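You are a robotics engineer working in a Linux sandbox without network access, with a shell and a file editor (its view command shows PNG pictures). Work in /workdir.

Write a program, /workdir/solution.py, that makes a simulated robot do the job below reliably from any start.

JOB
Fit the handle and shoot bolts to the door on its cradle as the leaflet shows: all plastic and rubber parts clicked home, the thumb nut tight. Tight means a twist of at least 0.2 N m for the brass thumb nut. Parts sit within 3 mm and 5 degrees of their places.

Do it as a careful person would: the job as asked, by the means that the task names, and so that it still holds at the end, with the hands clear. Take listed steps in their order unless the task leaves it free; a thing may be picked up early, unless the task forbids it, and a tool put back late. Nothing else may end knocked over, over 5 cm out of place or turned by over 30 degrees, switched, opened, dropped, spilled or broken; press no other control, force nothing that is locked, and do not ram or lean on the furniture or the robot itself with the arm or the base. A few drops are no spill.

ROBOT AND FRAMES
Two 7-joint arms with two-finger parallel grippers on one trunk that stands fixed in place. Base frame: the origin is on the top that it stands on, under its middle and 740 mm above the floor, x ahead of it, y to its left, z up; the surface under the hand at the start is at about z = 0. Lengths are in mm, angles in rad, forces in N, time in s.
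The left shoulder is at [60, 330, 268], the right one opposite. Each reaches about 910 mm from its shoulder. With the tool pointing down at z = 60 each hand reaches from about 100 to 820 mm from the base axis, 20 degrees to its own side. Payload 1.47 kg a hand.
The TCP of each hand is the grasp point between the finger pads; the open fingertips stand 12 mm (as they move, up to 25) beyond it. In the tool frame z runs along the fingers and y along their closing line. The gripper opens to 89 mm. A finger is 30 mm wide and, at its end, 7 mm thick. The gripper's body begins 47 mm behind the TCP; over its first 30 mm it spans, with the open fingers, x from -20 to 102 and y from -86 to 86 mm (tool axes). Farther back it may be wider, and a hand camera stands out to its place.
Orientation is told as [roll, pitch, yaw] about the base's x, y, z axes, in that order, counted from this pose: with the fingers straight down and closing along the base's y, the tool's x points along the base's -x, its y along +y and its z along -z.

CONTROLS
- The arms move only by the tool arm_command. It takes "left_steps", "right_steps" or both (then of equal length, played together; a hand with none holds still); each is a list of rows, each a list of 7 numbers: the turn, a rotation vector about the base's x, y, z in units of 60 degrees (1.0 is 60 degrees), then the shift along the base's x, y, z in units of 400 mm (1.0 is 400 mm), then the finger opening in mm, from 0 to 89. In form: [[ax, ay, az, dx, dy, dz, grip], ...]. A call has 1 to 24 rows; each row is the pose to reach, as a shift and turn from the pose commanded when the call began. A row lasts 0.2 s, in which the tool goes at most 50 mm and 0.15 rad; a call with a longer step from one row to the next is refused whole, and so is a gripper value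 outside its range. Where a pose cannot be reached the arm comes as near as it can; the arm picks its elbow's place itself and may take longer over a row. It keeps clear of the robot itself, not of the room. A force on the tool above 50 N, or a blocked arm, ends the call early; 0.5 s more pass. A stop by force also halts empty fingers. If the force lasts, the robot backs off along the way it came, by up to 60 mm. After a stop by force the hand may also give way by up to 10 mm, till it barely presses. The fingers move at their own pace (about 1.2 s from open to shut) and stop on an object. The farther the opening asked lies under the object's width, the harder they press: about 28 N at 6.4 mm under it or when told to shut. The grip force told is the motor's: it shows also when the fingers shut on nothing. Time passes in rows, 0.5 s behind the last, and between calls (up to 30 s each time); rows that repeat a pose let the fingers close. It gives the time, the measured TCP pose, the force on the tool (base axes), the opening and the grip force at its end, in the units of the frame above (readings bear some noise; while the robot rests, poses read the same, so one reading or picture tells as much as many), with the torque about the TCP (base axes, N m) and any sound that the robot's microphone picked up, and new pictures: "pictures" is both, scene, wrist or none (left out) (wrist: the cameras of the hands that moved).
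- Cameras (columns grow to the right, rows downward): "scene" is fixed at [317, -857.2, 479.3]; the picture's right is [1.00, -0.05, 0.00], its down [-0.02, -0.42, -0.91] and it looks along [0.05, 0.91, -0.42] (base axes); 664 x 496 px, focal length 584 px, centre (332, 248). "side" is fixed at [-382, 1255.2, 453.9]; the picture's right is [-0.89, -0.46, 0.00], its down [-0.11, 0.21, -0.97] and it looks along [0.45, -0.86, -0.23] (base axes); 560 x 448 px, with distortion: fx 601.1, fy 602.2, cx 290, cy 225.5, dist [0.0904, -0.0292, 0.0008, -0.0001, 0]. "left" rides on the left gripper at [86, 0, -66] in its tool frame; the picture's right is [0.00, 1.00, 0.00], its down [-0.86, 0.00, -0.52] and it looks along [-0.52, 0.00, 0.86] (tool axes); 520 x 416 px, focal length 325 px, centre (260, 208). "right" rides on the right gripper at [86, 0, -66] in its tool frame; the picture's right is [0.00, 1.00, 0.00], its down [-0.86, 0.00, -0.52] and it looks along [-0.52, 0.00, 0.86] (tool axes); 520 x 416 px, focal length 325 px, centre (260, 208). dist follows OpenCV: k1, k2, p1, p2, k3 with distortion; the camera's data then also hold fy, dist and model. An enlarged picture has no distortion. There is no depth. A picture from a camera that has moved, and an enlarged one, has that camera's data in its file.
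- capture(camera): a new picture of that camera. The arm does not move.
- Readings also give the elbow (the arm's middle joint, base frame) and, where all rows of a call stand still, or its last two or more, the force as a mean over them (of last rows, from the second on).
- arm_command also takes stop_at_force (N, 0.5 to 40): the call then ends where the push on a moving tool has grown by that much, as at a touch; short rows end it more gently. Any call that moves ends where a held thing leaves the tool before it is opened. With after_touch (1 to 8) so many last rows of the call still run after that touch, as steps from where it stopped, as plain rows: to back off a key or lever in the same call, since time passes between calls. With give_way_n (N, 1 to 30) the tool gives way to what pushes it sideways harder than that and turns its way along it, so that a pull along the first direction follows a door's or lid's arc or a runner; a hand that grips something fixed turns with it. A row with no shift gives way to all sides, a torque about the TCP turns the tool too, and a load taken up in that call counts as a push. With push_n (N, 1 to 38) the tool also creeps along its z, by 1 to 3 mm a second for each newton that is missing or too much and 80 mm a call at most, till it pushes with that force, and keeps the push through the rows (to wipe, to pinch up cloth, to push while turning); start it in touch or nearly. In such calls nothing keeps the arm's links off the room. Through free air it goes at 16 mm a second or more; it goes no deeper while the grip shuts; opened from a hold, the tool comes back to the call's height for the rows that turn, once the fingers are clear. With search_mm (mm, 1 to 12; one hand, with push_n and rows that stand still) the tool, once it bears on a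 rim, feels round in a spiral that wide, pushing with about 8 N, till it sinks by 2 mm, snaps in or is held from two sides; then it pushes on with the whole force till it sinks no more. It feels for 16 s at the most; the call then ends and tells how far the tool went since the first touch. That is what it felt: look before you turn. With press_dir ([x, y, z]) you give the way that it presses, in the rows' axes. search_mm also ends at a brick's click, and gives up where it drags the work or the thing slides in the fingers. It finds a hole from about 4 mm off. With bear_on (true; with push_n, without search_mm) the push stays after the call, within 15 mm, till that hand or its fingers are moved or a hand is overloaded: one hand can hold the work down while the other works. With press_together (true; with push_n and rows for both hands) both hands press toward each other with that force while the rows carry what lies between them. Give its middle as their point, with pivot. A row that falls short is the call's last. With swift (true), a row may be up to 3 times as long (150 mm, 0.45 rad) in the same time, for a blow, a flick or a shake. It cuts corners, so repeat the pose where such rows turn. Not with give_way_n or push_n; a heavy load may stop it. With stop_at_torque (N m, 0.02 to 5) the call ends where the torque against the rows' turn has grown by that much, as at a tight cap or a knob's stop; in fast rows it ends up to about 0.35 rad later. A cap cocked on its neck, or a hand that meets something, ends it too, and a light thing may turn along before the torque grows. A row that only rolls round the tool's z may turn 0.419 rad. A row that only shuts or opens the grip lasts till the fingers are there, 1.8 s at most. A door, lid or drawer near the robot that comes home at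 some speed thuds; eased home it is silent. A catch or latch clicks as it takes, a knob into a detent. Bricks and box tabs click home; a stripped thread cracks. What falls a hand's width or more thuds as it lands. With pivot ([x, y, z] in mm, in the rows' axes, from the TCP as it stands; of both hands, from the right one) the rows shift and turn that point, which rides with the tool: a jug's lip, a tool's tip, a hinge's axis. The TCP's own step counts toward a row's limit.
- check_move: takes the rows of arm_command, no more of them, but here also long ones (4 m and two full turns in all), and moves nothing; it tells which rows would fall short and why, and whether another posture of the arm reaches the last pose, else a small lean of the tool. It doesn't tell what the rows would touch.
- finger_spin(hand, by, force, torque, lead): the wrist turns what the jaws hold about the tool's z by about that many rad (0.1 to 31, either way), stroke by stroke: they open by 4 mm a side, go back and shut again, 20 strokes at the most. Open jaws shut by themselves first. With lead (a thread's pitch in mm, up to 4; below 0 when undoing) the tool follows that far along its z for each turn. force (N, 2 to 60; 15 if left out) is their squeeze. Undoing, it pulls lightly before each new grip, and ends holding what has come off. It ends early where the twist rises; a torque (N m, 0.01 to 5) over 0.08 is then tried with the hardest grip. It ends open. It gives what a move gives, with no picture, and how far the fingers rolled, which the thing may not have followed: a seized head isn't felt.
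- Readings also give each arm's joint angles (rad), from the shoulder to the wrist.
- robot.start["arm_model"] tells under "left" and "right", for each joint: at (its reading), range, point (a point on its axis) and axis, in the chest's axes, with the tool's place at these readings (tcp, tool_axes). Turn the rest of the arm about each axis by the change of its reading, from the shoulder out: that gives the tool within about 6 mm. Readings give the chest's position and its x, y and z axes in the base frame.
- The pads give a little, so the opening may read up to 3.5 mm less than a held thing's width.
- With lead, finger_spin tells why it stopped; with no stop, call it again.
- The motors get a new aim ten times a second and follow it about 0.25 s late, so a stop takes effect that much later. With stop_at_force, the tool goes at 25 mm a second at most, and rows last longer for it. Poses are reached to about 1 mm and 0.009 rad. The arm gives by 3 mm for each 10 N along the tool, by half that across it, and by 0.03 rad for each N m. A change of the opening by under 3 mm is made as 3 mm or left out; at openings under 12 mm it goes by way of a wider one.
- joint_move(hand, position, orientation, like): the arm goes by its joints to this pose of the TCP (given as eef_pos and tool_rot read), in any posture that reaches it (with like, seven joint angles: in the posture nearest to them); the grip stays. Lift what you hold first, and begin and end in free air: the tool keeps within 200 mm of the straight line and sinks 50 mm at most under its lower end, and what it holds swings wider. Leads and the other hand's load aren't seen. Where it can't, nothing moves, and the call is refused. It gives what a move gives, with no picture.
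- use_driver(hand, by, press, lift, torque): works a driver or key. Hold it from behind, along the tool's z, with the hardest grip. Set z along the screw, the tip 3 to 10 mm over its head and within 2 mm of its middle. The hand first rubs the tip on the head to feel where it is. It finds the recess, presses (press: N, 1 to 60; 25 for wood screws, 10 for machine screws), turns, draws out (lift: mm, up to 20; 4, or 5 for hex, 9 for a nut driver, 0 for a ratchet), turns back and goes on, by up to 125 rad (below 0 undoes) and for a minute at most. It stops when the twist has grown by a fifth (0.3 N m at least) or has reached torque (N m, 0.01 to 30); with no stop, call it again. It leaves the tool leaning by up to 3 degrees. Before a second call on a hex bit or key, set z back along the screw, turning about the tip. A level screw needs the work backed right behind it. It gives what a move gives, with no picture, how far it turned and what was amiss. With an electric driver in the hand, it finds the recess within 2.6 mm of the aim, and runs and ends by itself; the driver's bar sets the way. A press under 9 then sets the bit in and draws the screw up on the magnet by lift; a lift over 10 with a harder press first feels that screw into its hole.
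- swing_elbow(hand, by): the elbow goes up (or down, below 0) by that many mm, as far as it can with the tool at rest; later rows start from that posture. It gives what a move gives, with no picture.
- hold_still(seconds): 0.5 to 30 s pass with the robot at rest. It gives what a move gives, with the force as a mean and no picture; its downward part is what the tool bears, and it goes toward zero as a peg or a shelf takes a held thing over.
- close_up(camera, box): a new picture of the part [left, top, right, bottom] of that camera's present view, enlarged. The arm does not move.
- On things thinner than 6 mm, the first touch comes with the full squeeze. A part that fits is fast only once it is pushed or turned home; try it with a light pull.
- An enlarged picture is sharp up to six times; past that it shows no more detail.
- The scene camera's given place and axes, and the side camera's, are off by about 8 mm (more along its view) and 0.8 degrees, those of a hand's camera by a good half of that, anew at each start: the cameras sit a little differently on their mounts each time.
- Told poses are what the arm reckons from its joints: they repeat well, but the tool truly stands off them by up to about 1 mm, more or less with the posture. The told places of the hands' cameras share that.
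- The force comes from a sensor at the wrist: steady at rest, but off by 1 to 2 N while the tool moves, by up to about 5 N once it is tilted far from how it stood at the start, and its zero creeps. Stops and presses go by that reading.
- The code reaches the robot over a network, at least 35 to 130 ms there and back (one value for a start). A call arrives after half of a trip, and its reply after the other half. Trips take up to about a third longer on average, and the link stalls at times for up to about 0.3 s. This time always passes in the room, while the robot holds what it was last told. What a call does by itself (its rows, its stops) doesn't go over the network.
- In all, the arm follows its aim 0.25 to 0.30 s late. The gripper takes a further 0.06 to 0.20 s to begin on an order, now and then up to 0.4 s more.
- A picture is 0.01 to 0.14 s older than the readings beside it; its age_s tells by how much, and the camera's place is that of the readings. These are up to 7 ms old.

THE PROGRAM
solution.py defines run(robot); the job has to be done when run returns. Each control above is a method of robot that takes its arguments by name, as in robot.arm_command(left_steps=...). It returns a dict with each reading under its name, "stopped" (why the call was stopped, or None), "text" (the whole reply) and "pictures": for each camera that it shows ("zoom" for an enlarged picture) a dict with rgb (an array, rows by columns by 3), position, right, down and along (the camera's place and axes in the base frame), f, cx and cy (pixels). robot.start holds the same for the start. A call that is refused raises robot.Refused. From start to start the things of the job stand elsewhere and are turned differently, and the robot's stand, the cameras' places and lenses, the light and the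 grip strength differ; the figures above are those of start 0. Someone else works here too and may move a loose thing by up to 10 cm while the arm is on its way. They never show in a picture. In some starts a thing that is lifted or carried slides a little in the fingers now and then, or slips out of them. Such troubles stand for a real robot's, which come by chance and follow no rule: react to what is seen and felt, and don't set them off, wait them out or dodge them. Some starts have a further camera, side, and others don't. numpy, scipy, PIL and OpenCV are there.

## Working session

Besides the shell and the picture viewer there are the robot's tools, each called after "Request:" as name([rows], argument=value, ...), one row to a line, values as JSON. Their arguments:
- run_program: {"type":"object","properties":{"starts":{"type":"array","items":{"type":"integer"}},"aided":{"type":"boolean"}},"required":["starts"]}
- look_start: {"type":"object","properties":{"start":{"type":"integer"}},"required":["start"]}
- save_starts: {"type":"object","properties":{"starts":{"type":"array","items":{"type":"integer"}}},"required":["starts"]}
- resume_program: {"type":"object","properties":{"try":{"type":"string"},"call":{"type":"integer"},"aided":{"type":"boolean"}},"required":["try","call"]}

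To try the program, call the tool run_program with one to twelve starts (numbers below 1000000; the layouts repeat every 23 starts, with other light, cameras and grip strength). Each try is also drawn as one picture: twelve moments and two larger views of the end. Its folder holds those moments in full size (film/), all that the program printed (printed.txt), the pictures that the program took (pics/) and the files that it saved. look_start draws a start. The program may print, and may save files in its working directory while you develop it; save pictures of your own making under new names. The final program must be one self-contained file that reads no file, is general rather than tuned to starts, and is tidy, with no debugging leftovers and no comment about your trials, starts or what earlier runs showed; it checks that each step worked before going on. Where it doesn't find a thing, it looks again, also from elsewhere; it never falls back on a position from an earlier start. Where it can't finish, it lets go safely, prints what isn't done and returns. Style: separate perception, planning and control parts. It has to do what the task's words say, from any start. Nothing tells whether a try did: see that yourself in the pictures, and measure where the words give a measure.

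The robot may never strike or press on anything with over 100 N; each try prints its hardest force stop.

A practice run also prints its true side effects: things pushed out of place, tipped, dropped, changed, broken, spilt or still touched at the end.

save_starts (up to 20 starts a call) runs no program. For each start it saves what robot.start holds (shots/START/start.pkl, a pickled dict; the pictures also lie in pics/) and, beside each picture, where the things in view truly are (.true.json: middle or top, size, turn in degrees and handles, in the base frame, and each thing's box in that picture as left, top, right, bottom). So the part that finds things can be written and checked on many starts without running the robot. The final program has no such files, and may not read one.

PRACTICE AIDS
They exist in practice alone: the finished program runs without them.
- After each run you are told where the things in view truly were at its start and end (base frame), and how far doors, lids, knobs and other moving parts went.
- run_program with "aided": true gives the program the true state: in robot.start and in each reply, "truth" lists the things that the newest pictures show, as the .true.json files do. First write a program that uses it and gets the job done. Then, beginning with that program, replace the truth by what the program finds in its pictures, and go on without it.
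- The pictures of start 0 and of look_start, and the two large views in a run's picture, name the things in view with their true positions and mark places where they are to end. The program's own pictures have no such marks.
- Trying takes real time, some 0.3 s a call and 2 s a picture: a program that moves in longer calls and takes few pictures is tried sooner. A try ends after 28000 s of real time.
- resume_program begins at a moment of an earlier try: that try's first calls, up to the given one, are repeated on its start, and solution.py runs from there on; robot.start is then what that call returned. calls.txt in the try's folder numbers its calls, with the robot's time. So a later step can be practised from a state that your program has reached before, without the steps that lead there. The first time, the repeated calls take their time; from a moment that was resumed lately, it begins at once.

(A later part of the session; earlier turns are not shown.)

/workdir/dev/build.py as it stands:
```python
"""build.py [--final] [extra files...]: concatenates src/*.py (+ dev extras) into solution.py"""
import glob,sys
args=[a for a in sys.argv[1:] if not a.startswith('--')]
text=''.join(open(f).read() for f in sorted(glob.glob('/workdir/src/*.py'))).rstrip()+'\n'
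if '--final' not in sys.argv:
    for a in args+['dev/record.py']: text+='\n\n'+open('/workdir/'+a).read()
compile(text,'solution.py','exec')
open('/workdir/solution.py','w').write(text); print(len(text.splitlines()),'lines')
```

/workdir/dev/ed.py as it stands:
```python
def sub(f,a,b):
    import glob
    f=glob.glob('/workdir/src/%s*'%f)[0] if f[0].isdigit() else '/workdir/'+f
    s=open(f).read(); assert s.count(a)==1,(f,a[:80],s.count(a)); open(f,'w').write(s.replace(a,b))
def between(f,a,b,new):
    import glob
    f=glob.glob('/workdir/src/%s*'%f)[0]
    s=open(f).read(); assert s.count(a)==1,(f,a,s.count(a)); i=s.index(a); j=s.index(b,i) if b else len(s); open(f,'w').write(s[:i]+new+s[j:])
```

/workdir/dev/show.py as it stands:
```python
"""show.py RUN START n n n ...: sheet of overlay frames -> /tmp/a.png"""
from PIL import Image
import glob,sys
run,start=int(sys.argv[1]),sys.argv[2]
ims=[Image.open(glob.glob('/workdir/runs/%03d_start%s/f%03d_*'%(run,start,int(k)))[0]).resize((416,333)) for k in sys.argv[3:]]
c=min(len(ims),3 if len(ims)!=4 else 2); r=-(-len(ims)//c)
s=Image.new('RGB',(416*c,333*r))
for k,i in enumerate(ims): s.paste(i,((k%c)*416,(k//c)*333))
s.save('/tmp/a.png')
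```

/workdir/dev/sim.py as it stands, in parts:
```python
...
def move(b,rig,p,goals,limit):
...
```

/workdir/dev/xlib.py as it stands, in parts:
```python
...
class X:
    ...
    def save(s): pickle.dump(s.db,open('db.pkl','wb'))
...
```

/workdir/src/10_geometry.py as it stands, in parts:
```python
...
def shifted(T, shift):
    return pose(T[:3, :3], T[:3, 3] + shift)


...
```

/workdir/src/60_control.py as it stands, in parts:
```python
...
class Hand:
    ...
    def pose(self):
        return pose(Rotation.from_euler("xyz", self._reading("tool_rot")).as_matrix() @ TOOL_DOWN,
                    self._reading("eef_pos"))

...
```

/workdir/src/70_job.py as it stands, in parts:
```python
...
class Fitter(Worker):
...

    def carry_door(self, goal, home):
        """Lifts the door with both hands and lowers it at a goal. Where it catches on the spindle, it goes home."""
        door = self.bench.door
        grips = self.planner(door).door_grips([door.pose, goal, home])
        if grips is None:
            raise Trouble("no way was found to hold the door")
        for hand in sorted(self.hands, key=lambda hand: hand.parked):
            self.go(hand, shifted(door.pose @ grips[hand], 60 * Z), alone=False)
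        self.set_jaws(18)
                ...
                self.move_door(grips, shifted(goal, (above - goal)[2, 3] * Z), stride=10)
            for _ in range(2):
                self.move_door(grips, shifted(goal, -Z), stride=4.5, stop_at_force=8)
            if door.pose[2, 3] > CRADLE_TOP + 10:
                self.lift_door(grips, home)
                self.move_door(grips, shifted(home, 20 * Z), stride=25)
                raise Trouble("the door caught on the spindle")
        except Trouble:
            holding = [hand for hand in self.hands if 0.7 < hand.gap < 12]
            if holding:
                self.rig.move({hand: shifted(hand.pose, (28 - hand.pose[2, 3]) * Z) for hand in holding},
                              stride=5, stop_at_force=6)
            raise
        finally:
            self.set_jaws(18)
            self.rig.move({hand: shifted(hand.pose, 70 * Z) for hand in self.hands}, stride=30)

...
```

```bash
cd /workdir/dev && cat > e45.py <<'EOF'
from ed import *
sub('70','''            holding = [hand for hand in self.hands if 0.7 < hand.gap < 12]
            if holding:
                self.rig.move({hand: shifted(hand.pose, (28 - hand.pose[2, 3]) * Z) for hand in holding},
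                              stride=5, stop_at_force=6)
            raise
''','''            self.set_door_down()
            raise
''')
sub('70','''    def carry_door(self, goal, home):''','''    def set_door_down(self):
        """Lowers the hands that still hold the door till it rests on something."""
        for _ in range(2):
            ends = {hand: shifted(hand.pose, (28 - hand.pose[2, 3]) * Z) for hand in self.hands if 0.7 < hand.gap < 12}
            if not ends or "left the tool" not in (self.rig.move(ends, stride=5, stop_at_force=6) or ""):
                return

    def carry_door(self, goal, home):''')
EOF
PYTHONPATH=. python e45.py; cd ..; sed -i "s/| grep -v \"< journey/| sed \"s|'head pan, tilt': \\\\[[^]]*\\\\],* *||; s| {}||\" | grep -v \"STOP [0-9]* ([a-z]* hand): F *\$\\\\|< journey/" dev/sum.sh; cat dev/sum.sh; bash dev/sum.sh 37 29;  python dev/build.py dev/trace.py
```

```text
#!/bin/bash
# sum.sh RUN starts: troubles only
r=$1; shift
for s in "$@"; do echo "== $s snaps $(grep -c "'snap'" /workdir/runs/$(printf %03d $r)_start$s/out.txt) searches $(grep -c search_mm /workdir/runs/$(printf %03d $r)_start$s/out.txt)"; python /workdir/dev/v.py $r $s 0 9999 0 | sed "s|'head pan, tilt': \[[^]]*\],* *||; s| {}||" | grep -v "STOP [0-9]* ([a-z]* hand): F *$\|< journey\|heard': 'snap'}\|done:\|< calibrate\|mount\|< try_twist\|finge\b\|search_mm\|joint_move REFUSED\|< placement\|== recover\|All steps\|left the tool *$" | cut -c1-150 | uniq -f1 -c | sed 's/^ *1 //'; done
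== 29 snaps 9 searches 0
280 == make_room crank@[124.7 235.6 -0.0 y130.1 t0.1] (B[260.1 26.5 66.0 y-0.1 t0.0])
286 == make_room crank@[125.0 235.8 -0.0 y130.2 t0.3] (B[260.1 26.5 66.0 y-0.1 t0.0])
286   < shove (left [128.9 272.6 30.7 y-100.4 t138.3] [-0.0, -40.0, 0.0] False) 5.7s
300 the left hand did not get there: row 3 (row 3: the arm would meet the robot's body; short by 12.0 mm and 0.0 rad)
304 == make_room crank@[124.9 235.7 -0.0 y130.1 t0.4] (B[260.1 26.5 66.0 y-0.1 t0.0])
304   < shove (left [165.6 247.0 34.2 y-75.0 t133.8] [-38.6, -10.4, 0.0] False) 5.7s
329 == make_room crank@[113.9 229.7 0.4 y133.4 t0.6] (B[260.1 26.5 66.0 y-0.1 t0.0])
329   < shove (left [136.2 251.9 30.4 y-128.8 t148.2] [-20.0, -34.6, 0.0] False) 5.6s
398 the fingers don't hold the shoot bolt as they should
569 the fingers did not shut on the clip as they should
573   < inspect False 3.1s
#364 t610.7 arm_c {'push_n': 25, 'give_way_n': 2} r 285.6,27.0,109.1 -0.007,-0.011,-2.88 F-1.0,-3.0,25.0 g0.0/22  {'heard': 'snap, pop'}
843 the guide is not where it was seen
1192 the thumb nut resists 0.28 N m, -0.2 mm above its seat
2760 lines
```

```bash
cd /workdir && python -c "
from PIL import Image
im=Image.open('runs/037_start31/film.png'); print(im.size); im.crop((0,600,1280,1000)).save('/tmp/a.png')"; ls runs/037_start31/film | head -20; ls runs/037_start31/ | grep -v '^f[0-9]'
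```

```text
(1280, 1000)
00_0s.png
01_50s.png
02_104s.png
03_162s.png
04_265s.png
05_368s.png
06_569s.png
07_746s.png
08_921s.png
09_1135s.png
10_1348s.png
11_1661s.png
calls.txt
film
film.png
log.pkl
out.txt
pics
printed.txt
solution.py
```

View /tmp/a.png

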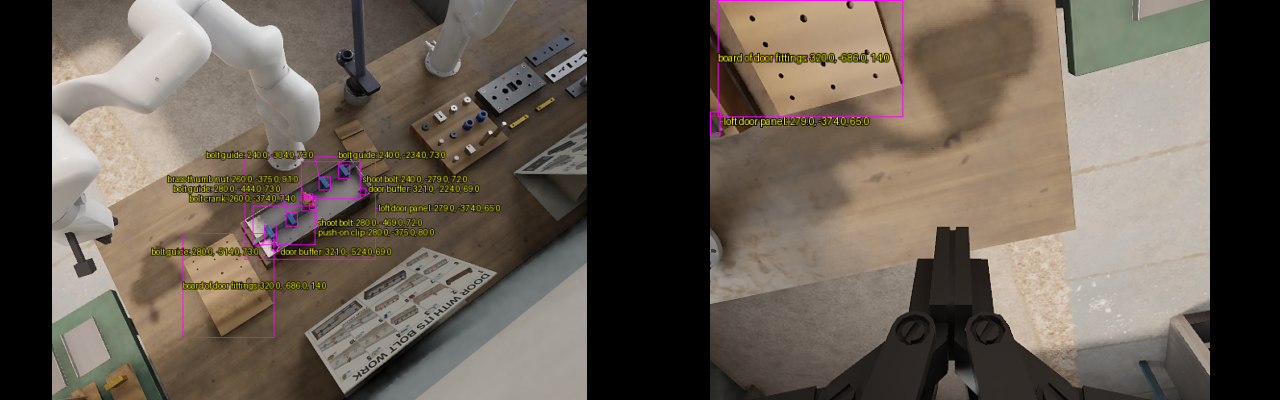

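Request:
run_program(starts=[34,35,36,37,38,39])

```text
start 34: the program ran to its end; ended at 1059 s after 633 calls; force stops 0; side effects: none; picture: runs/039_start34/film.png
truly, at the start (base frame, mm): door handle middle [568.0, 248.0, 43.0], turned 175.0 degrees; loft door panel middle [456.0, -44.0, 13.0], turned -88.0 degrees; bolt crank middle [236.0, 305.0, 8.0], turned 117.0 degrees; shoot bolt middle [185.0, 228.0, 19.0], turned 0.0 degrees; shoot bolt middle [185.0, 182.0, 19.0], turned 0.0 degrees; spindle washer middle [397.0, -326.0, 23.0], turned -92.0 degrees; spindle bush middle [492.0, -382.0, 7.0], turned -30.0 degrees; push-on clip middle [330.0, -70.0, 18.0], turned -24.0 degrees; door buffer middle [404.0, -497.0, 8.0], turned 149.0 degrees; push-on clip middle [205.0, -200.0, 18.0], turned -118.0 degrees; door buffer middle [312.0, -557.0, 8.0], turned 6.0 degrees; bolt guide middle [366.0, -548.0, 7.0], turned 86.0 degrees; bolt guide middle [174.0, -153.0, 7.0], turned 159.0 degrees; bolt guide middle [96.0, -459.0, 7.0], turned -48.0 degrees; bolt guide middle [507.0, -323.0, 7.0], turned 107.0 degrees; brass thumb nut middle [196.0, -535.0, 7.0], turned 160.0 degrees
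truly, at the end (base frame, mm): door handle middle [260.0, -106.0, 55.0], turned -90.0 degrees; loft door panel middle [279.0, -74.0, 65.0], turned -90.0 degrees; bolt crank middle [260.0, -75.0, 74.0], turned 90.0 degrees; shoot bolt middle [280.0, -169.0, 72.0], turned -90.0 degrees; shoot bolt middle [240.0, 20.0, 72.0], turned 90.0 degrees; spindle washer middle [260.0, -74.0, 83.0], turned -77.0 degrees; spindle bush middle [260.0, -74.0, 59.0], turned -13.0 degrees; push-on clip middle [280.0, -74.0, 80.0], turned 57.0 degrees; door buffer middle [321.0, 76.0, 69.0], turned -151.0 degrees; push-on clip middle [240.0, -75.0, 80.0], turned -71.0 degrees; door buffer middle [321.0, -224.0, 69.0], turned 143.0 degrees; bolt guide middle [240.0, -5.0, 73.0], turned -90.0 degrees; bolt guide middle [280.0, -214.0, 73.0], turned 90.0 degrees; bolt guide middle [240.0, 65.0, 73.0], turned -90.0 degrees; bolt guide middle [280.0, -144.0, 73.0], turned -90.0 degrees; brass thumb nut middle [260.0, -75.0, 91.0], turned -7.0 degrees

END calls 633 sim 1058.7 real 1328 cpu 114

start 35: the program ran to its end; ended at 1197 s after 679 calls; force stops 0; side effects: none; picture: runs/039_start35/film.png
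truly, at the start (base frame, mm): door handle middle [502.0, 519.0, 43.0], turned 61.0 degrees; loft door panel middle [454.0, 125.0, 13.0], turned -90.0 degrees; bolt crank middle [507.0, 388.0, 8.0], turned 58.0 degrees; shoot bolt middle [329.0, 464.0, 19.0], turned -2.0 degrees; shoot bolt middle [327.0, 418.0, 19.0], turned -2.0 degrees; spindle washer middle [410.0, -136.0, 23.0], turned -90.0 degrees; spindle bush middle [484.0, -200.0, 7.0], turned -140.0 degrees; push-on clip middle [320.0, -298.0, 6.0], turned 130.0 degrees; door buffer middle [494.0, -119.0, 8.0], turned 77.0 degrees; push-on clip middle [336.0, 74.0, 18.0], turned 72.0 degrees; door buffer middle [121.0, -20.0, 8.0], turned 64.0 degrees; bolt guide middle [114.0, 64.0, 7.0], turned 22.0 degrees; bolt guide middle [127.0, -89.0, 7.0], turned -64.0 degrees; bolt guide middle [121.0, -224.0, 7.0], turned -116.0 degrees; bolt guide middle [154.0, 114.0, 7.0], turned -81.0 degrees; brass thumb nut middle [343.0, -205.0, 21.0], turned 76.0 degrees
truly, at the end (base frame, mm): door handle middle [260.0, 93.0, 55.0], turned -90.0 degrees; loft door panel middle [279.0, 125.0, 65.0], turned -90.0 degrees; bolt crank middle [260.0, 125.0, 74.0], turned 89.0 degrees; shoot bolt middle [280.0, 30.0, 72.0], turned -90.0 degrees; shoot bolt middle [240.0, 220.0, 72.0], turned 90.0 degrees; spindle washer middle [260.0, 125.0, 83.0], turned -163.0 degrees; spindle bush middle [260.0, 125.0, 60.0], turned -79.0 degrees; push-on clip middle [280.0, 125.0, 80.0], turned -125.0 degrees; door buffer middle [321.0, -25.0, 69.0], turned 42.0 degrees; push-on clip middle [240.0, 125.0, 80.0], turned -14.0 degrees; door buffer middle [321.0, 275.0, 69.0], turned -49.0 degrees; bolt guide middle [240.0, 195.0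, 73.0], turned 90.0 degrees; bolt guide middle [280.0, 55.0, 73.0], turned -90.0 degrees; bolt guide middle [280.0, -15.0, 73.0], turned -90.0 degrees; bolt guide middle [240.0, 265.0, 73.0], turned 90.0 degrees; brass thumb nut middle [260.0, 125.0, 91.0], turned 87.0 degrees

END calls 679 sim 1197.1 real 1475 cpu 130

start 36: the program ran to its end; ended at 1512 s after 856 calls; force stops 0; side effects: none; picture: runs/039_start36/film.png
truly, at the start (base frame, mm): door handle middle [468.0, 129.0, 43.0], turned 117.0 degrees; loft door panel middle [447.0, -173.0, 13.0], turned -87.0 degrees; bolt crank middle [96.0, -146.0, 8.0], turned 153.0 degrees; shoot bolt middle [298.0, 176.0, 19.0], turned -6.0 degrees; shoot bolt middle [294.0, 130.0, 19.0], turned -6.0 degrees; spindle washer middle [410.0, -436.0, 23.0], turned -90.0 degrees; spindle bush middle [475.0, -389.0, 7.0], turned 74.0 degrees; push-on clip middle [156.0, -236.0, 7.0], turned -120.0 degrees; door buffer middle [118.0, -586.0, 8.0], turned -11.0 degrees; push-on clip middle [260.0, -605.0, 6.0], turned -93.0 degrees; door buffer middle [525.0, -462.0, 8.0], turned 164.0 degrees; bolt guide middle [63.0, -504.0, 7.0], turned 86.0 degrees; bolt guide middle [319.0, -639.0, 7.0], turned -136.0 degrees; bolt guide middle [551.0, -548.0, 7.0], turned 29.0 degrees; bolt guide middle [597.0, -409.0, 7.0], turned 97.0 degrees; brass thumb nut middle [259.0, -478.0, 21.0], turned -86.0 degrees
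truly, at the end (base frame, mm): door handle middle [260.0, -206.0, 55.0], turned -90.0 degrees; loft door panel middle [279.0, -175.0, 65.0], turned -90.0 degrees; bolt crank middle [260.0, -175.0, 74.0], turned 89.0 degrees; shoot bolt middle [240.0, -80.0, 72.0], turned 90.0 degrees; shoot bolt middle [280.0, -270.0, 72.0], turned -90.0 degrees; spindle washer middle [260.0, -175.0, 83.0], turned 30.0 degrees; spindle bush middle [260.0, -175.0, 60.0], turned 69.0 degrees; push-on clip middle [280.0, -175.0, 80.0], turned -82.0 degrees; door buffer middle [321.0, -25.0, 69.0], turned 166.0 degrees; push-on clip middle [240.0, -174.0, 80.0], turned -2.0 degrees; door buffer middle [321.0, -325.0, 69.0], turned 150.0 degrees; bolt guide middle [240.0, -35.0, 73.0], turned -90.0 degrees; bolt guide middle [240.0, -105.0, 73.0], turned 90.0 degrees; bolt guide middle [280.0, -245.0, 73.0], turned 90.0 degrees; bolt guide middle [280.0, -315.0, 73.0], turned 90.0 degrees; brass thumb nut middle [260.0, -175.0, 91.0], turned -11.0 degrees

END calls 856 sim 1512.1 real 1968 cpu 205

start 37: the program ran to its end; ended at 2254 s after 1235 calls; force stops 0; side effects: none; picture: runs/039_start37/film.png
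truly, at the start (base frame, mm): door handle middle [552.0, 318.0, 43.0], turned 47.0 degrees; loft door panel middle [452.0, 65.0, 13.0], turned -88.0 degrees; bolt crank middle [253.0, 402.0, 8.0], turned -78.0 degrees; shoot bolt middle [335.0, 334.0, 19.0], turned 3.0 degrees; shoot bolt middle [337.0, 288.0, 19.0], turned 3.0 degrees; spindle washer middle [400.0, -217.0, 23.0], turned -90.0 degrees; spindle bush middle [300.0, -409.0, 7.0], turned 174.0 degrees; push-on clip middle [204.0, -323.0, 20.0], turned -125.0 degrees; door buffer middle [503.0, -421.0, 8.0], turned 30.0 degrees; push-on clip middle [467.0, -252.0, 6.0], turned -145.0 degrees; door buffer middle [59.0, -57.0, 8.0], turned -3.0 degrees; bolt guide middle [120.0, -58.0, 7.0], turned 177.0 degrees; bolt guide middle [128.0, -117.0, 7.0], turned 63.0 degrees; bolt guide middle [207.0, -422.0, 7.0], turned -66.0 degrees; bolt guide middle [567.0, -325.0, 7.0], turned -72.0 degrees; brass thumb nut middle [321.0, -290.0, 21.0], turned 114.0 degrees
truly, at the end (base frame, mm): door handle middle [260.0, -7.0, 55.0], turned -91.0 degrees; loft door panel middle [279.0, 25.0, 65.0], turned -90.0 degrees; bolt crank middle [260.0, 25.0, 74.0], turned -91.0 degrees; shoot bolt middle [240.0, 120.0, 72.0], turned 90.0 degrees; shoot bolt middle [280.0, -69.0, 72.0], turned -90.0 degrees; spindle washer middle [260.0, 25.0, 83.0], turned 167.0 degrees; spindle bush middle [260.0, 25.0, 60.0], turned 170.0 degrees; push-on clip middle [240.0, 26.0, 80.0], turned -138.0 degrees; door buffer middle [321.0, -125.0, 69.0], turned 73.0 degrees; push-on clip middle [280.0, 25.0, 80.0], turned -59.0 degrees; door buffer middle [321.0, 175.0, 69.0], turned -131.0 degrees; bolt guide middle [240.0, 165.0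, 73.0], turned 90.0 degrees; bolt guide middle [280.0, -115.0, 73.0], turned -90.0 degrees; bolt guide middle [240.0, 95.0, 73.0], turned -90.0 degrees; bolt guide middle [280.0, -45.0, 73.0], turned 90.0 degrees; brass thumb nut middle [260.0, 25.0, 91.0], turned 171.0 degrees

END calls 1235 sim 2253.6 real 2732 cpu 573

start 38: the program ran to its end; ended at 1379 s after 764 calls; force stops 0; side effects: none; picture: runs/039_start38/film.png
truly, at the start (base frame, mm): door handle middle [256.0, 488.0, 43.0], turned 16.0 degrees; loft door panel middle [449.0, 114.0, 13.0], turned -91.0 degrees; bolt crank middle [482.0, 565.0, 8.0], turned -2.0 degrees; shoot bolt middle [349.0, 415.0, 19.0], turned -3.0 degrees; shoot bolt middle [347.0, 369.0, 19.0], turned -3.0 degrees; spindle washer middle [410.0, -136.0, 23.0], turned -90.0 degrees; spindle bush middle [168.0, -58.0, 7.0], turned -64.0 degrees; push-on clip middle [603.0, -115.0, 6.0], turned -105.0 degrees; door buffer middle [159.0, 118.0, 8.0], turned -1.0 degrees; push-on clip middle [239.0, -26.0, 18.0], turned -37.0 degrees; door buffer middle [507.0, -328.0, 8.0], turned 40.0 degrees; bolt guide middle [104.0, 67.0, 7.0], turned -99.0 degrees; bolt guide middle [164.0, 64.0, 7.0], turned -154.0 degrees; bolt guide middle [85.0, -2.0, 7.0], turned -153.0 degrees; bolt guide middle [114.0, -225.0, 7.0], turned -144.0 degrees; brass thumb nut middle [350.0, -315.0, 7.0], turned 42.0 degrees
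truly, at the end (base frame, mm): door handle middle [260.0, 94.0, 55.0], turned -90.0 degrees; loft door panel middle [279.0, 125.0, 65.0], turned -90.0 degrees; bolt crank middle [261.0, 126.0, 74.0], turned -91.0 degrees; shoot bolt middle [241.0, 221.0, 72.0], turned 90.0 degrees; shoot bolt middle [281.0, 31.0, 72.0], turned -90.0 degrees; spindle bush middle [261.0, 126.0, 59.0], turned -5.0 degrees; push-on clip middle [281.0, 125.0, 80.0], turned -15.0 degrees; door buffer middle [322.0, -24.0, 69.0], turned 63.0 degrees; push-on clip middle [241.0, 126.0, 80.0], turned 28.0 degrees; door buffer middle [322.0, 276.0, 69.0], turned -49.0 degrees; bolt guide middle [241.0, 195.0, 73.0], turned 90.0 degrees; bolt guide middle [241.0, 265.0, 73.0], turned 91.0 degrees; bolt guide middle [281.0, -15.0, 73.0], turned -90.0 degrees; bolt guide middle [281.0, 55.0, 73.0], turned -90.0 degrees; brass thumb nut middle [260.0, 125.0, 91.0], turned -37.0 degrees; round die middle [243.0, 764.0, 39.0], turned -90.0 degrees

END calls 764 sim 1379.2 real 1640 cpu 164

start 39: the program ran to its end; ended at 1172 s after 679 calls; force stops 0; side effects: none; picture: runs/039_start39/film.png
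truly, at the start (base frame, mm): door handle middle [458.0, -49.0, 43.0], turned -166.0 degrees; loft door panel middle [455.0, -366.0, 13.0], turned -90.0 degrees; bolt crank middle [172.0, -1.0, 8.0], turned -171.0 degrees; shoot bolt middle [286.0, -72.0, 19.0], turned -3.0 degrees; shoot bolt middle [283.0, -117.0, 19.0], turned -3.0 degrees; spindle washer middle [410.0, -636.0, 23.0], turned -90.0 degrees; spindle bush middle [252.0, -599.0, 9.0], turned 74.0 degrees; push-on clip middle [273.0, -314.0, 18.0], turned 89.0 degrees; door buffer middle [474.0, -762.0, 8.0], turned -130.0 degrees; push-on clip middle [96.0, -682.0, 6.0], turned -178.0 degrees; door buffer middle [191.0, -609.0, 11.0], turned 168.0 degrees; bolt guide middle [227.0, -823.0, 7.0], turned -140.0 degrees; bolt guide middle [148.0, -512.0, 7.0], turned 32.0 degrees; bolt guide middle [494.0, -662.0, 7.0], turned 130.0 degrees; bolt guide middle [42.0, -499.0, 7.0], turned -107.0 degrees; brass thumb nut middle [254.0, -731.0, 21.0], turned 43.0 degrees
truly, at the end (base frame, mm): door handle middle [260.0, -406.0, 55.0], turned -90.0 degrees; loft door panel middle [279.0, -374.0, 65.0], turned -90.0 degrees; bolt crank middle [260.0, -375.0, 74.0], turned 90.0 degrees; shoot bolt middle [240.0, -280.0, 72.0], turned 90.0 degrees; shoot bolt middle [280.0, -469.0, 72.0], turned -90.0 degrees; spindle washer middle [260.0, -375.0, 83.0], turned -136.0 degrees; spindle bush middle [260.0, -374.0, 59.0], turned 149.0 degrees; push-on clip middle [240.0, -375.0, 80.0], turned 57.0 degrees; door buffer middle [321.0, -224.0, 69.0], turned 9.0 degrees; push-on clip middle [280.0, -374.0, 80.0], turned -59.0 degrees; door buffer middle [321.0, -524.0, 69.0], turned -105.0 degrees; bolt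 guide middle [280.0, -514.0, 73.0], turned -89.0 degrees; bolt guide middle [240.0, -305.0, 73.0], turned -90.0 degrees; bolt guide middle [240.0, -235.0, 73.0], turned -90.0 degrees; bolt guide middle [280.0, -444.0, 73.0], turned -90.0 degrees; brass thumb nut middle [260.0, -375.0, 91.0], turned 26.0 degrees

END calls 679 sim 1172.3 real 1404 cpu 122
```

```bash
cd /workdir; bash dev/sum.sh 39 34 35 36 37 38 39
```

```text
== 34 snaps 9 searches 1
948 the thumb nut resists 0.31 N m, -0.6 mm above its seat
== 35 snaps 9 searches 2
974 the thumb nut resists 0.28 N m, -0.7 mm above its seat
1064 == make_room buffer@[123.0 -14.5 7.8 y154.4 t90.2] (B[319.6 275.6 64.0 y0.1 t0.0])
1071 == make_room buffer@[123.0 -14.6 7.8 y154.4 t90.3] (B[319.6 275.6 64.0 y0.1 t0.0])
1071   < shove (right [139.1 -41.7 29.1 y-150.0 t167.4] [-10.0, 17.3, 0.0] False) 3.2s
== 36 snaps 9 searches 8
450 == make_room clip@[150.6 -234.0 6.9 y-120.1 t90.3] (B[278.6 -176.2 74.0 y0.0 t0.0])
453 == make_room clip@[150.8 -234.1 6.9 y-120.1 t90.4] (B[278.6 -176.2 74.0 y0.0 t0.0])
453   < shove (right [153.8 -254.1 27.8 y180.0 t138.3] [0.0, 60.0, 0.0] False) 6.7s
473 == make_room clip@[160.2 -232.8 6.9 y60.9 t90.2] (B[278.6 -176.2 74.0 y0.0 t0.0])
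473   < shove (right [155.5 -249.0 33.9 y180.0 t156.5] [0.0, 60.0, 0.0] False) 5.1s
494 == make_room clip@[147.6 -205.2 8.4 y-108.9 t87.2] (B[278.6 -176.2 74.0 y0.0 t0.0])
494   < shove (right [162.0 -224.7 31.6 y-165.0 t156.5] [-10.4, 38.6, 0.0] False) 3.1s
631   < lower False 0.1s
684   < inspect False 5.5s
870   < inspect False 5.1s
998 the fingers met something on their way to the guide
1371 the thumb nut resists 0.25 N m, -0.2 mm above its seat
== 37 snaps 9 searches 1
584 the fingers don't hold the guide as they should
588   < inspect False 4.8s
      3 850   < lower False 0.0s
894 the washer did not go into its place
913 the fingers don't hold the washer as they should
917   < inspect False 2.1s
1141 the thumb nut resists 0.32 N m, -0.4 mm above its seat
1144 == make_room buffer@[64.3 -57.6 7.8 y86.5 t89.9] (B[320.4 -125.0 64.0 y-0.1 t0.0] B[321.0 175.0 64.0 y-0.1 t0.0])
1153 == make_room buffer@[64.4 -57.7 7.8 y86.5 t89.9] (B[320.4 -125.0 64.0 y-0.1 t0.0] B[321.0 175.0 64.0 y-0.1 t0.0])
1153   < shove (left [35.6 -75.7 30.1 y-60.0 t154.8] [77.9, 45.0, 0.0] False) 6.9s
1200   < inspect False 2.0s
1219   < inspect False 2.2s
1240   < inspect False 2.3s
      2 1278   < lower False 0.0s
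1374 the fingers met something on their way to the buffer
1386 == make_room buffer@[76.0 -39.5 7.8 y91.9 t90.1] (B[321.0 175.0 64.0 y-0.1 t0.0])
1386   < shove (left [49.7 -62.4 30.0 y-60.0 t142.2] [52.0, 30.0, 0.0] False) 6.2s
1409 the left hand did not get there: row 6 (row 6: the arm would meet the robot's body; short by 4.0 mm and 0.0 rad)
      3 1431 the fingers met something on their way to the buffer
1518 == make_room buffer@[75.9 -39.5 7.8 y91.8 t90.3] (B[321.0 175.0 64.0 y-0.1 t0.0])
1518   < shove (left [77.3 -44.9 44.8 y150.0 t139.9] [34.6, -20.0, 0.0] True) 8.6s
1570   < inspect False 5.4s
1600   < inspect False 2.1s
1646 the fingers met something on their way to the buffer
1659 == make_room buffer@[74.6 -38.3 7.8 y92.0 t90.2] (B[321.0 175.0 64.0 y-0.1 t0.0])
1659   < shove (left [74.1 -45.6 44.8 y135.0 t139.9] [42.4, -42.4, 0.0] True) 7.6s
1693   < inspect False 5.1s
1713   < inspect False 1.8s
      3 1767 the fingers met something on their way to the buffer
1866 == make_room buffer@[74.5 -41.0 7.8 y94.9 t90.3] (B[321.0 175.0 64.0 y-0.1 t0.0])
1866   < shove (left [70.5 -45.1 44.8 y135.0 t139.9] [42.4, -42.4, 0.0] True) 7.7s
1923   < inspect False 4.4s
1944   < inspect False 1.9s
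      3 2000 the fingers met something on their way to the buffer
2101 == make_room buffer@[75.0 -44.6 7.8 y101.0 t90.2] (B[321.0 175.0 64.0 y-0.1 t0.0])
2101   < shove (left [48.9 -67.5 33.1 y-152.4 t137.9] [58.0, 15.5, 0.0] False) 6.6s
2153   < inspect False 5.5s
2166   < inspect False 2.9s
== 38 snaps 9 searches 4
143   < inspect False 1.7s
260   < inspect False 1.8s
617 == make_room guide@[86.8 -1.0 7.0 y116.3 t89.9] (B[240.5 264.2 70.2 y-0.0 t0.0] B[280.4 54.2 70.2 y-0.0 t0.0] B[280.4 -1
634 == make_room guide@[87.0 -1.1 7.0 y116.3 t89.8] (B[240.5 264.2 70.2 y-0.0 t0.0] B[280.4 54.2 70.2 y-0.0 t0.0] B[280.4 -1
634   < shove (right [92.4 32.5 30.0 y180.0 t142.2] [-0.0, -130.0, 0.0] False) 2.4s
876   < inspect False 4.2s
1186 the thumb nut resists 0.29 N m, -0.3 mm above its seat
1328 the right arm was stopped: stopped in row 6 (right hand): the held thing left the tool; the commanded pose is now the measured one
== 39 snaps 8 searches 0
      2 150   < inspect False 1.8s
164   < inspect False 2.0s
309   < inspect False 1.8s
#332 t509.7 arm_c {'push_n': 25, 'give_way_n': 2} r 230.0,-374.1,110.9 -0.002,-0.119,2.881 F-1.0,1.9,22.2 g0.0/22  {'heard': 'pop'}
#333 t511.6 arm_c {'push_n': 37, 'give_way_n': 2} r 229.3,-374.1,109.8 -0.002,-0.089,2.88 F-4.1,2.6,37.3 g0.0/22  {'heard': 'snap, snap'}
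1008 the thumb nut resists 0.29 N m, 0.1 mm above its seat
```

```bash
cd /workdir && python dev/v.py 39 39 500 560 2 | grep "^#" | grep -i "push_n\|heard" | cut -c1-190; python dev/v.py 39 37 1141 1470 1 | sed "s|'head pan, tilt': \[[^]]*\],* *||; s| {}||" | grep -v "scan\|seat shift" | cut -c1-215 | head -90
```

```text
#331 t507.9 arm_c {'push_n': 13, 'give_way_n': 2} r 231.0,-373.9,112.6 0.0,-0.131,2.882 F-1.1,0.5,11.2 g0.0/22
#332 t509.7 arm_c {'push_n': 25, 'give_way_n': 2} r 230.0,-374.1,110.9 -0.002,-0.119,2.881 F-1.0,1.9,22.2 g0.0/22  {'heard': 'pop'}
#333 t511.6 arm_c {'push_n': 37, 'give_way_n': 2} r 229.3,-374.1,109.8 -0.002,-0.089,2.88 F-4.1,2.6,37.3 g0.0/22  {'heard': 'snap, snap'}
#359 t545.8 arm_c {'push_n': 13, 'give_way_n': 2} r 279.3,-374.6,110.7 -0.002,0.005,2.356 F-0.8,-0.1,12.2 g0.0/22
#360 t547.7 arm_c {'push_n': 25, 'give_way_n': 2} r 279.4,-374.5,109.1 -0.003,0.007,2.356 F-3.1,1.3,25.1 g0.0/22  {'heard': 'snap'}
  > pose_from_one Fit([64.3 -57.6 7.8 y86.5 t89.9] s0.92 n199) f203 share (0.99) misfit 1.1
  < journey (inf None None) 0.5s
1144 == make_room buffer@[64.3 -57.6 7.8 y86.5 t89.9] (B[320.4 -125.0 64.0 y-0.1 t0.0] B[321.0 175.0 64.0 y-0.1 t0.0])
1144 == inspect buffer@[64.3 -57.6 7.8 y86.5 t89.9]
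  > pose_from_one Fit([64.4 -57.7 7.8 y86.5 t89.9] s0.90 n198) f204 share (0.99) misfit 0.2
  > pose_from_two Fit([64.4 -59.0 9.1 y86.1 t90.7] s0.65 n422) f205 f206 share (0.46 0.99) misfit 1.9
  < journey (inf None None) 0.4s
1153 == make_room buffer@[64.4 -57.7 7.8 y86.5 t89.9] (B[320.4 -125.0 64.0 y-0.1 t0.0] B[321.0 175.0 64.0 y-0.1 t0.0])
1153 == shove buffer@[64.4 -57.7 7.8 y86.5 t89.9]
1153   < shove (left [35.6 -75.7 30.1 y-60.0 t154.8] [77.9, 45.0, 0.0] False) 6.9s
#675 t1180.0 arm_c {saf: 6} l 55.5,-63.2,31.0 0.004,-0.438,2.091 F0.6,0.3,0.7 g0.0/22 STOP 7 (left hand): F
1182 == inspect buffer@[517.1 -562.5 6.4 y74.4 t50.0]
  > pose_from_one Fit([513.9 -562.6 16.2 y-92.1 t135.0] s0.41 n218) f207 share (0.43) misfit 29.2
  > pose_from_two Fit([517.9 -562.9 0.8 y-92.2 t25.5] s0.31 n449) f208 f209 share (0.41 0.10) misfit 24.1
1200   < inspect False 2.0s
1207 == inspect buffer@[707.1 -562.9 7.8 y88.8 t90.0]
  > pose_from_one Fit([703.4 -562.7 16.2 y-91.9 t135.0] s0.43 n220) f210 share (0.57) misfit 30.1
  > pose_from_two Fit([702.0 -562.7 2.2 y-85.6 t109.9] s0.39 n465) f211 f212 share (0.41 0.57) misfit 34.5
1219   < inspect False 2.2s
1225 == inspect buffer@[717.8 -563.6 7.8 y-90.4 t90.0]
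  > pose_from_one Fit([718.3 -561.7 7.8 y-90.9 t90.0] s0.41 n242) f213 share (0.65) misfit 2.1
  > pose_from_two Fit([720.0 -561.6 4.0 y-91.3 t91.1] s0.38 n482) f214 f215 share (0.68 0.44) misfit 5.1
1240   < inspect False 2.3s
1244 == inspect buffer@[507.4 -418.8 7.8 y119.8 t90.1]
  > pose_from_one Fit([506.9 -419.5 7.8 y119.6 t90.0] s0.88 n243) f216 share (0.94) misfit 0.8
  < journey (12.15 Grip(r [484.4 -432.3 28.1 y29.6 t125.0] w16/32 room1.7 hold[-0.0, 5.5, 4.9]) Grip(r [296.8 -317.4 43.8 y29.7 t145.0] w16/25 room1.2 hold[0.0, 5.5, 4.9] -> [279.2 -327.4 17.9 y-60.3 t0.0])) 2.5s
  > fit Fit([507.3 -418.9 7.8 y-60.3 t90.1] s0.89 n213) f217 share (0.98) misfit 0.8
  > pose_in_hand Fit([279.3 -328.3 45.8 y-60.3 t0.1] s0.57 n140) f218 share (0.72) misfit 0.7
  > fit Fit([309.2 -274.1 0.2 y-0.4 t0.1] s0.74 n104) f219
#747 t1268.4 arm_c {saf: 3} r 296.9,-317.6,47.3 0.007,-0.611,-2.63 F0.5,0.7,1.9 g15.1/28 STOP 2 (right hand): F
#748 t1269.8 arm_c {'push_n': 6, 'give_way_n': 1.5} r 297.0,-317.5,47.2 0.007,-0.614,-2.63 F0.0,0.5,4.2 g15.1/28
#750 t1271.7 arm_c {saf: 3} r 298.3,-317.7,47.2 0.007,-0.611,-2.63 F0.9,0.7,0.7 g15.1/27 STOP 2 (right hand): F
#751 t1273.1 arm_c {'push_n': 6, 'give_way_n': 1.5} r 298.4,-317.7,47.1 0.009,-0.616,-2.632 F-0.4,0.6,7.0 g15.1/28
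#753 t1275.0 arm_c {saf: 3} r 299.1,-317.6,47.3 0.007,-0.611,-2.63 F1.0,1.1,1.0 g15.1/28 STOP 2 (right hand): F
#754 t1276.4 arm_c {'push_n': 6, 'give_way_n': 1.5} r 299.3,-317.6,47.1 0.009,-0.62,-2.632 F0.6,0.9,4.0 g15.1/28
#756 t1278.2 arm_c {saf: 3} r 300.3,-317.6,47.2 0.006,-0.616,-2.632 F1.0,0.9,0.8 g15.1/28 STOP 2 (right hand): F
1278   < lower False 0.0s
  > pose_in_hand Fit([279.1 -328.8 45.7 y-60.3 t0.2] s0.54 n164) f220 share (0.57) misfit 0.4
  > fit Fit([309.4 -274.0 0.2 y-0.4 t0.1] s0.76 n102) f221
#762 t1283.3 arm_c {saf: 3} r 295.3,-317.7,47.1 0.012,-0.614,-2.635 F0.9,1.0,1.1 g15.1/28 STOP 2 (right hand): F
#763 t1284.7 arm_c {'push_n': 6, 'give_way_n': 1.5} r 295.4,-317.7,47.0 0.012,-0.62,-2.637 F-0.1,0.6,7.1 g15.1/28
#765 t1286.6 arm_c {saf: 3} r 297.1,-317.6,47.0 0.012,-0.615,-2.636 F0.9,0.7,0.6 g15.1/28 STOP 2 (right hand): F
#766 t1288.0 arm_c {'push_n': 6, 'give_way_n': 1.5} r 297.2,-317.6,46.9 0.012,-0.619,-2.637 F-0.2,0.5,7.0 g15.1/28
#768 t1289.9 arm_c {saf: 3} r 298.2,-317.3,47.1 0.01,-0.619,-2.635 F0.8,0.9,1.0 g15.1/28 STOP 2 (right hand): F
#769 t1291.3 arm_c {'push_n': 6, 'give_way_n': 1.5} r 298.4,-317.3,47.0 0.013,-0.625,-2.635 F-0.2,0.4,6.9 g15.1/28
#771 t1293.2 arm_c {saf: 3} r 300.2,-317.3,47.0 0.012,-0.62,-2.635 F0.9,0.9,0.8 g15.1/28 STOP 2 (right hand): F
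1293   < lower False 0.0s
  > pose_in_hand Fit([279.2 -329.1 46.0 y-60.3 t0.3] s0.50 n161) f222 share (0.67) misfit 0.7
  > fit Fit([309.4 -274.0 0.2 y-0.4 t0.0] s0.75 n102) f223
#777 t1298.5 arm_c {saf: 3} r 297.9,-315.5,43.4 0.01,-0.616,-2.634 F0.8,0.5,1.3 g15.1/27 STOP 3 (right hand): F
  > fit Fit([279.2 -327.6 14.1 y-60.1 t0.1] s0.92 n212) f224 share (1.00) misfit 0.3
  > best_fit Fit([309.7 -272.0 -0.0 y-0.1 t0.0] s0.93 n303) f225
  < journey (1.95 Grip(r [280.5 -328.9 43.4 y134.9 t170.1] w16/32 room1.8 hold[-0.0, 2.7, 3.9]) Grip(r [322.2 -125.0 95.7 y179.9 t170.0] w16/25 room4.7 hold[0.0, 2.7, 3.9] -> [320.4 -125.0 66.5 y89.9 t0.0])) 2.7s
  > fit Fit([280.6 -325.5 14.1 y44.9 t0.3] s0.92 n217) f226 share (0.93) misfit 2.6
  > pose_in_hand Fit([321.5 -125.1 94.7 y90.1 t0.5] s0.57 n115) f227 share (1.00) misfit 0.1
  > fit Fit([276.0 25.1 51.9 y-0.1 t0.0] s0.69 n88) f228
#797 t1321.1 arm_c {saf: 3} r 323.2,-124.8,100.3 -0.002,0.173,-0.005 F0.8,0.7,0.3 g15.8/28 STOP 3 (right hand): F
#798 t1322.5 arm_c {'push_n': 6, 'give_way_n': 1.5} r 323.0,-124.9,95.7 -0.002,0.173,-0.007 F1.0,0.2,0.5 g15.8/28
  > fit Fit([321.5 -124.7 65.6 y89.9 t0.2] s0.91 n218) f229 share (1.00) misfit 0.4
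  > fit Fit([275.9 25.1 51.9 y-0.1 t0.0] s0.72 n69) f230
1326 == press buffer@[321.5 -124.7 65.6 y89.9 t0.2] B[321.6 -125.0 64.0 y-0.1 t0.0]
1326   < touch (right [321.6 -125.0 106.0 y-165.0 t180.0]) 0.0s
#806 t1332.5 arm_c {'push_n': 13, 'give_way_n': 2} r 321.9,-124.9,106.5 0.002,-0.002,0.267 F0.7,0.2,11.9 g0.0/22
#807 t1334.3 arm_c {'push_n': 25, 'give_way_n': 2} r 321.9,-125.3,105.4 0.002,-0.004,0.265 F-1.0,-0.8,23.5 g0.0/22  {'heard': 'snap'}
1336 == inspect buffer@[84.3 -45.2 7.8 y86.5 t89.9]
  > pose_from_one Fit([75.3 -40.3 7.8 y91.9 t90.0] s0.91 n222) f231 share (0.91) misfit 10.8
  > pose_from_two Fit([75.4 -41.7 8.6 y91.8 t90.0] s0.64 n439) f232 f233 share (0.32 0.77) misfit 1.6
  < journey (19.84 Grip(l [70.5 -44.4 30.6 y-88.1 t150.0] w24/31 room1.8 hold[-4.0, 8.0, 5.0]) Grip(l [444.0 -40.0 30.5 y180.0 t180.0] w24/33 room4.9 hold[-4.0, 8.0, 5.0] -> [436.0 -45.0 8.9 y-153.4 t90.0])) 8.3s
  > fit Fit([75.2 -41.6 7.8 y-86.8 t90.0] s0.45 n195) f234 share (0.57) misfit 1.7
1373 == recover left
1374 the fingers met something on their way to the buffer
1374 == inspect buffer@[75.3 -40.3 7.8 y91.9 t90.0]
  > pose_from_one Fit([76.0 -39.5 7.8 y91.9 t90.1] s0.87 n212) f235 share (0.90) misfit 1.1
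  > pose_from_two Fit([75.9 -39.5 8.0 y92.3 t89.0] s0.68 n424) f236 f237 share (0.90 0.76) misfit 0.5
  < journey (24.64 Grip(l [71.2 -45.3 29.5 y-88.1 t150.0] w24/35 room0.8 hold[-4.0, 6.0, 5.0]) Grip(l [442.0 -40.0 30.5 y180.0 t180.0] w24/33 room4.9 hold[-4.0, 6.0, 5.0] -> [436.0 -45.0 8.9 y-153.4 t90.0])) 8.2s
1386 == make_room buffer@[76.0 -39.5 7.8 y91.9 t90.1] (B[321.0 175.0 64.0 y-0.1 t0.0])
1386 == shove buffer@[76.0 -39.5 7.8 y91.9 t90.1]
1386   < shove (left [49.7 -62.4 30.0 y-60.0 t142.2] [52.0, 30.0, 0.0] False) 6.2s
1409 the left hand did not get there: row 6 (row 6: the arm would meet the robot's body; short by 4.0 mm and 0.0 rad)
1409 == inspect buffer@[76.0 -39.5 7.8 y91.9 t90.1]
  > pose_from_one Fit([75.2 -39.6 7.8 y91.5 t89.8] s0.78 n226) f238 share (0.78) misfit 0.9
  > pose_from_two Fit([75.6 -39.9 8.3 y91.6 t89.8] s0.80 n470) f239 f240 share (0.80 0.90) misfit 0.7
  < journey (24.87 Grip(l [70.4 -45.4 29.6 y-88.6 t150.0] w24/31 room0.8 hold[-4.0, 6.0, 5.0]) Grip(l [442.0 -40.0 30.5 y180.0 t180.0] w24/33 room4.9 hold[-4.0, 6.0, 5.0] -> [436.0 -45.0 8.9 y-153.4 t90.0])) 8.2s
  > fit Fit([75.1 -38.8 7.8 y-88.0 t89.8] s0.70 n199) f241 share (0.82) misfit 0.8
1430 == recover left
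1431 the fingers met something on their way to the buffer
1431 == inspect buffer@[75.2 -39.6 7.8 y91.5 t89.8]
  > pose_from_one Fit([75.9 -39.4 7.8 y91.9 t90.0] s0.87 n216) f242 share (0.89) misfit 0.8
  > pose_from_two Fit([75.9 -39.5 8.2 y91.7 t90.6] s0.70 n453) f243 f244 share (0.88 0.75) misfit 0.4
  < journey (29.56 Grip(l [71.1 -45.2 29.6 y-88.1 t150.0] w24/35 room0.8 hold[-4.0, 6.0, 5.0]) Grip(l [442.0 -40.0 30.5 y180.0 t180.0] w24/33 room4.9 hold[-4.0, 6.0, 5.0] -> [436.0 -45.0 8.9 y-153.4 t90.0])) 18.5s
```

```bash
cd /workdir && python dev/v.py 39 37 1170 1181 2 | grep "^#" | cut -c1-130;  python dev/v.py 39 37 1365 1374 2 | grep "^#" | cut -c1-130; python dev/v.py 39 37 1395 1410 2 | grep "^#" | cut -c1-130; python dev/v.py 39 37 1470 2200 2 | grep -B1 "== recover\|== inspect buffer@\[7[0-9]\." | grep "^#" | cut -c1-130 | head -20; python dev/show.py 39 37 231 232 233 234; grep -n "TRUNK_PLATE" src/*.py | head -3; cat src/40_kinematics.py | sed -n 55,80p
```

```text
#671 t1171.5 joint  l 426.5,73.8,204.8 -0.174,-0.234,-2.58 F0.3,0.4,0.5 g0.0/23
#672 t1173.3 joint  l 34.8,-74.7,150.6 0.0,-0.436,2.089 F0.0,0.4,0.6 g0.0/23
#673 t1175.2 arm_c  l 37.0,-77.1,84.6 -0.002,-0.443,2.101 F0.7,0.2,0.5 g0.0/23
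#674 t1178.1 arm_c {saf: 5} l 35.2,-75.8,29.9 0.004,-0.44,2.089 F0.7,0.3,0.6 g0.0/22
#675 t1180.0 arm_c {saf: 6} l 55.5,-63.2,31.0 0.004,-0.438,2.091 F0.6,0.3,0.7 g0.0/22 STOP 7 (left hand): F
#676 t1180.8 arm_c  l 53.2,-65.1,30.8 0.004,-0.438,2.089 F0.2,0.3,0.6 g0.0/22
#821 t1365.0 joint  l 437.8,96.2,203.5 -0.248,-0.239,-2.876 F0.6,0.6,0.6 g0.0/22
#822 t1367.7 joint  l 71.1,-69.9,150.6 -0.005,-0.526,1.606 F0.8,0.7,0.7 g0.0/23
#823 t1368.5 arm_c  l 70.4,-44.6,150.4 0.005,-0.517,1.6 F0.5,0.7,0.8 g0.0/22
#824 t1369.5 arm_c  l 70.9,-44.0,85.2 0.004,-0.529,1.602 F0.6,1.0,1.0 g0.0/22
#825 t1370.9 arm_c  l 70.5,-43.8,85.9 0.004,-0.527,1.602 F0.8,0.7,0.7 g31.0/0
#827 t1372.8 arm_c {saf: 5} l 70.5,-44.7,63.3 0.003,-0.525,1.611 F0.9,0.6,0.4 g31.0/0  {'left hand out of reach, approached as far
#828 t1373.7 arm_c  l 70.5,-44.2,93.3 0.003,-0.525,1.611 F0.7,0.6,1.6 g31.0/0
#838 t1401.4 arm_c  l 118.7,-67.7,131.6 -0.003,-0.351,2.614 F0.2,0.7,0.7 g31.0/0
#839 t1402.8 joint  l 49.4,-62.5,195.4 -0.002,-0.661,2.094 F0.3,0.4,0.5 g31.0/0
#840 t1404.0 arm_c  l 50.0,-61.9,84.4 -0.002,-0.665,2.096 F0.2,0.7,0.0 g31.0/0
#841 t1405.4 arm_c  l 50.1,-61.7,84.5 0.006,-0.658,2.093 F0.5,0.3,0.5 g0.0/22
#842 t1407.2 arm_c {saf: 5} l 49.6,-62.3,58.8 0.006,-0.658,2.093 F0.5,0.3,0.7 g0.0/23  {'left hand out of reach, approached as far
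#843 t1408.0 arm_c  l 50.2,-61.8,84.7 0.002,-0.656,2.096 F0.4,0.4,0.4 g0.0/23
#844 t1409.1 arm_c  l 50.6,-61.1,139.8 0.0,-0.656,2.096 F0.0,0.4,0.4 g0.0/23
#845 t1410.0 arm_c  l 50.2,-61.7,169.4 0.0,-0.656,2.096 F0.4,0.5,0.3 g0.0/23
#885 t1503.8 arm_c {saf: 5} l 70.2,-45.5,64.6 -0.002,-0.527,1.599 F0.4,0.6,0.3 g34.9/0  {'left hand out of reach, approached as fa
#956 t1645.1 arm_c {saf: 5} l 69.3,-43.8,64.6 -0.002,-0.529,1.614 F0.4,0.6,0.7 g31.0/0  {'left hand out of reach, approached as fa
#1019 t1765.9 arm_c {saf: 5} l 69.5,-47.1,64.0 -0.002,-0.525,1.669 F0.8,0.6,0.7 g31.0/0  {'left hand out of reach, approached as f
#1033 t1808.4 arm_c {saf: 5} l 69.3,-46.2,64.0 0.009,-0.526,1.644 F0.6,0.4,0.6 g31.0/0  {'left hand out of reach, approached as fa
#1048 t1852.7 arm_c {saf: 5} l 69.3,-45.1,64.2 -0.009,-0.523,1.658 F0.4,0.2,0.9 g31.0/0  {'left hand out of reach, approached as f
#1115 t1999.0 arm_c {saf: 5} l 70.6,-52.5,62.3 -0.003,-0.522,1.77 F0.3,0.6,0.8 g40.0/0  {'left hand out of reach, approached as fa
#1129 t2042.6 arm_c {saf: 5} l 70.8,-52.3,61.5 -0.002,-0.52,1.773 F0.9,0.5,0.8 g40.0/0  {'left hand out of reach, approached as fa
#1143 t2087.4 arm_c {saf: 5} l 71.2,-51.8,61.8 -0.005,-0.525,1.785 F0.7,1.0,0.6 g40.0/0  {'left hand out of reach, approached as f
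src/20_shapes.py:262:TRUNK_PLATE = Shape().box(0, 76, -28, 28, 85, 120).solids  # the fingers can reach under it
src/45_planner.py:101:        self.coarse = Relief(self.solids + TRUNK_PLATE, (-200, -1300), (950, 1300), 4.0, (6, 12, 22))
src/45_planner.py:381:        others = (self.solids + TRUNK_PLATE).near(point, reach)
        room = np.minimum(joints - self.limits[:, 0], self.limits[:, 1] - joints) * (1, 1, 1, 2, 1, 1, 1)
        room = np.minimum.reduce([room.min(axis=1), joints[:, 5] - 0.15, joints[:, 3] - 0.6])
        return joints, np.where(np.abs(error).max(axis=1) < 3e-3, room, -1.0)

    def spare(self, joints):
        """How much room the arm leaves to the rest of the robot, for rows of joint angles."""
        tools, points, _ = self.chain(joints)
        limbs = [(points[:, 4] + share * (points[:, 3] - points[:, 4]), 78) for share in (0.2, 0.4, 0.6)]
        limbs += [(points[:, 4], 70), (points[:, 6], 62)]
        limbs += [(tools[:, :3, :3] @ np.array(point, float) + tools[:, :3, 3], radius)
                  for point, radius in (((0, 0, -110), 50), ((0, 0, -20), 70), ((93, 0, -83), 30))]
        x, y, z = self.shoulder
        posts = [((x, -y, z), 200 * Z, 121), ((x, -y, 0), z * Z, 45), ((0, 0, 0), 70 * Z, 20), ((-60, 0, 0), 600 * Z, 36)]
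        column, chest = ((x, y, 0), 200 * Z, 60), ((-10, -260, 200), 520 * Y, 42)
        pairs = [*itertools.product(limbs, posts), (limbs[-1], column), (limbs[3], chest)]
        return np.min([np.linalg.norm(limb - np.clip(limb, start, start + span), axis=1) - radius - girth
                       for (limb, radius), (start, span, girth) in pairs], axis=0)

    def forearm(self, joints):
        """Points on the underside of the forearm and the wrist, for rows of joint angles."""
        points = self.chain(joints)[1]
        line = points[:, 4, None] + (points[:, 3] - points[:, 4])[:, None] * np.array([[0], [0.3], [0.6]])
        hull = np.array([(0, 0, -62), (60, 0, -30), (-60, 0, -30), (0, 60, -30), (0, -60, -30)])
        return (line[:, :, None] + hull).reshape(len(points), -1, 3)
```

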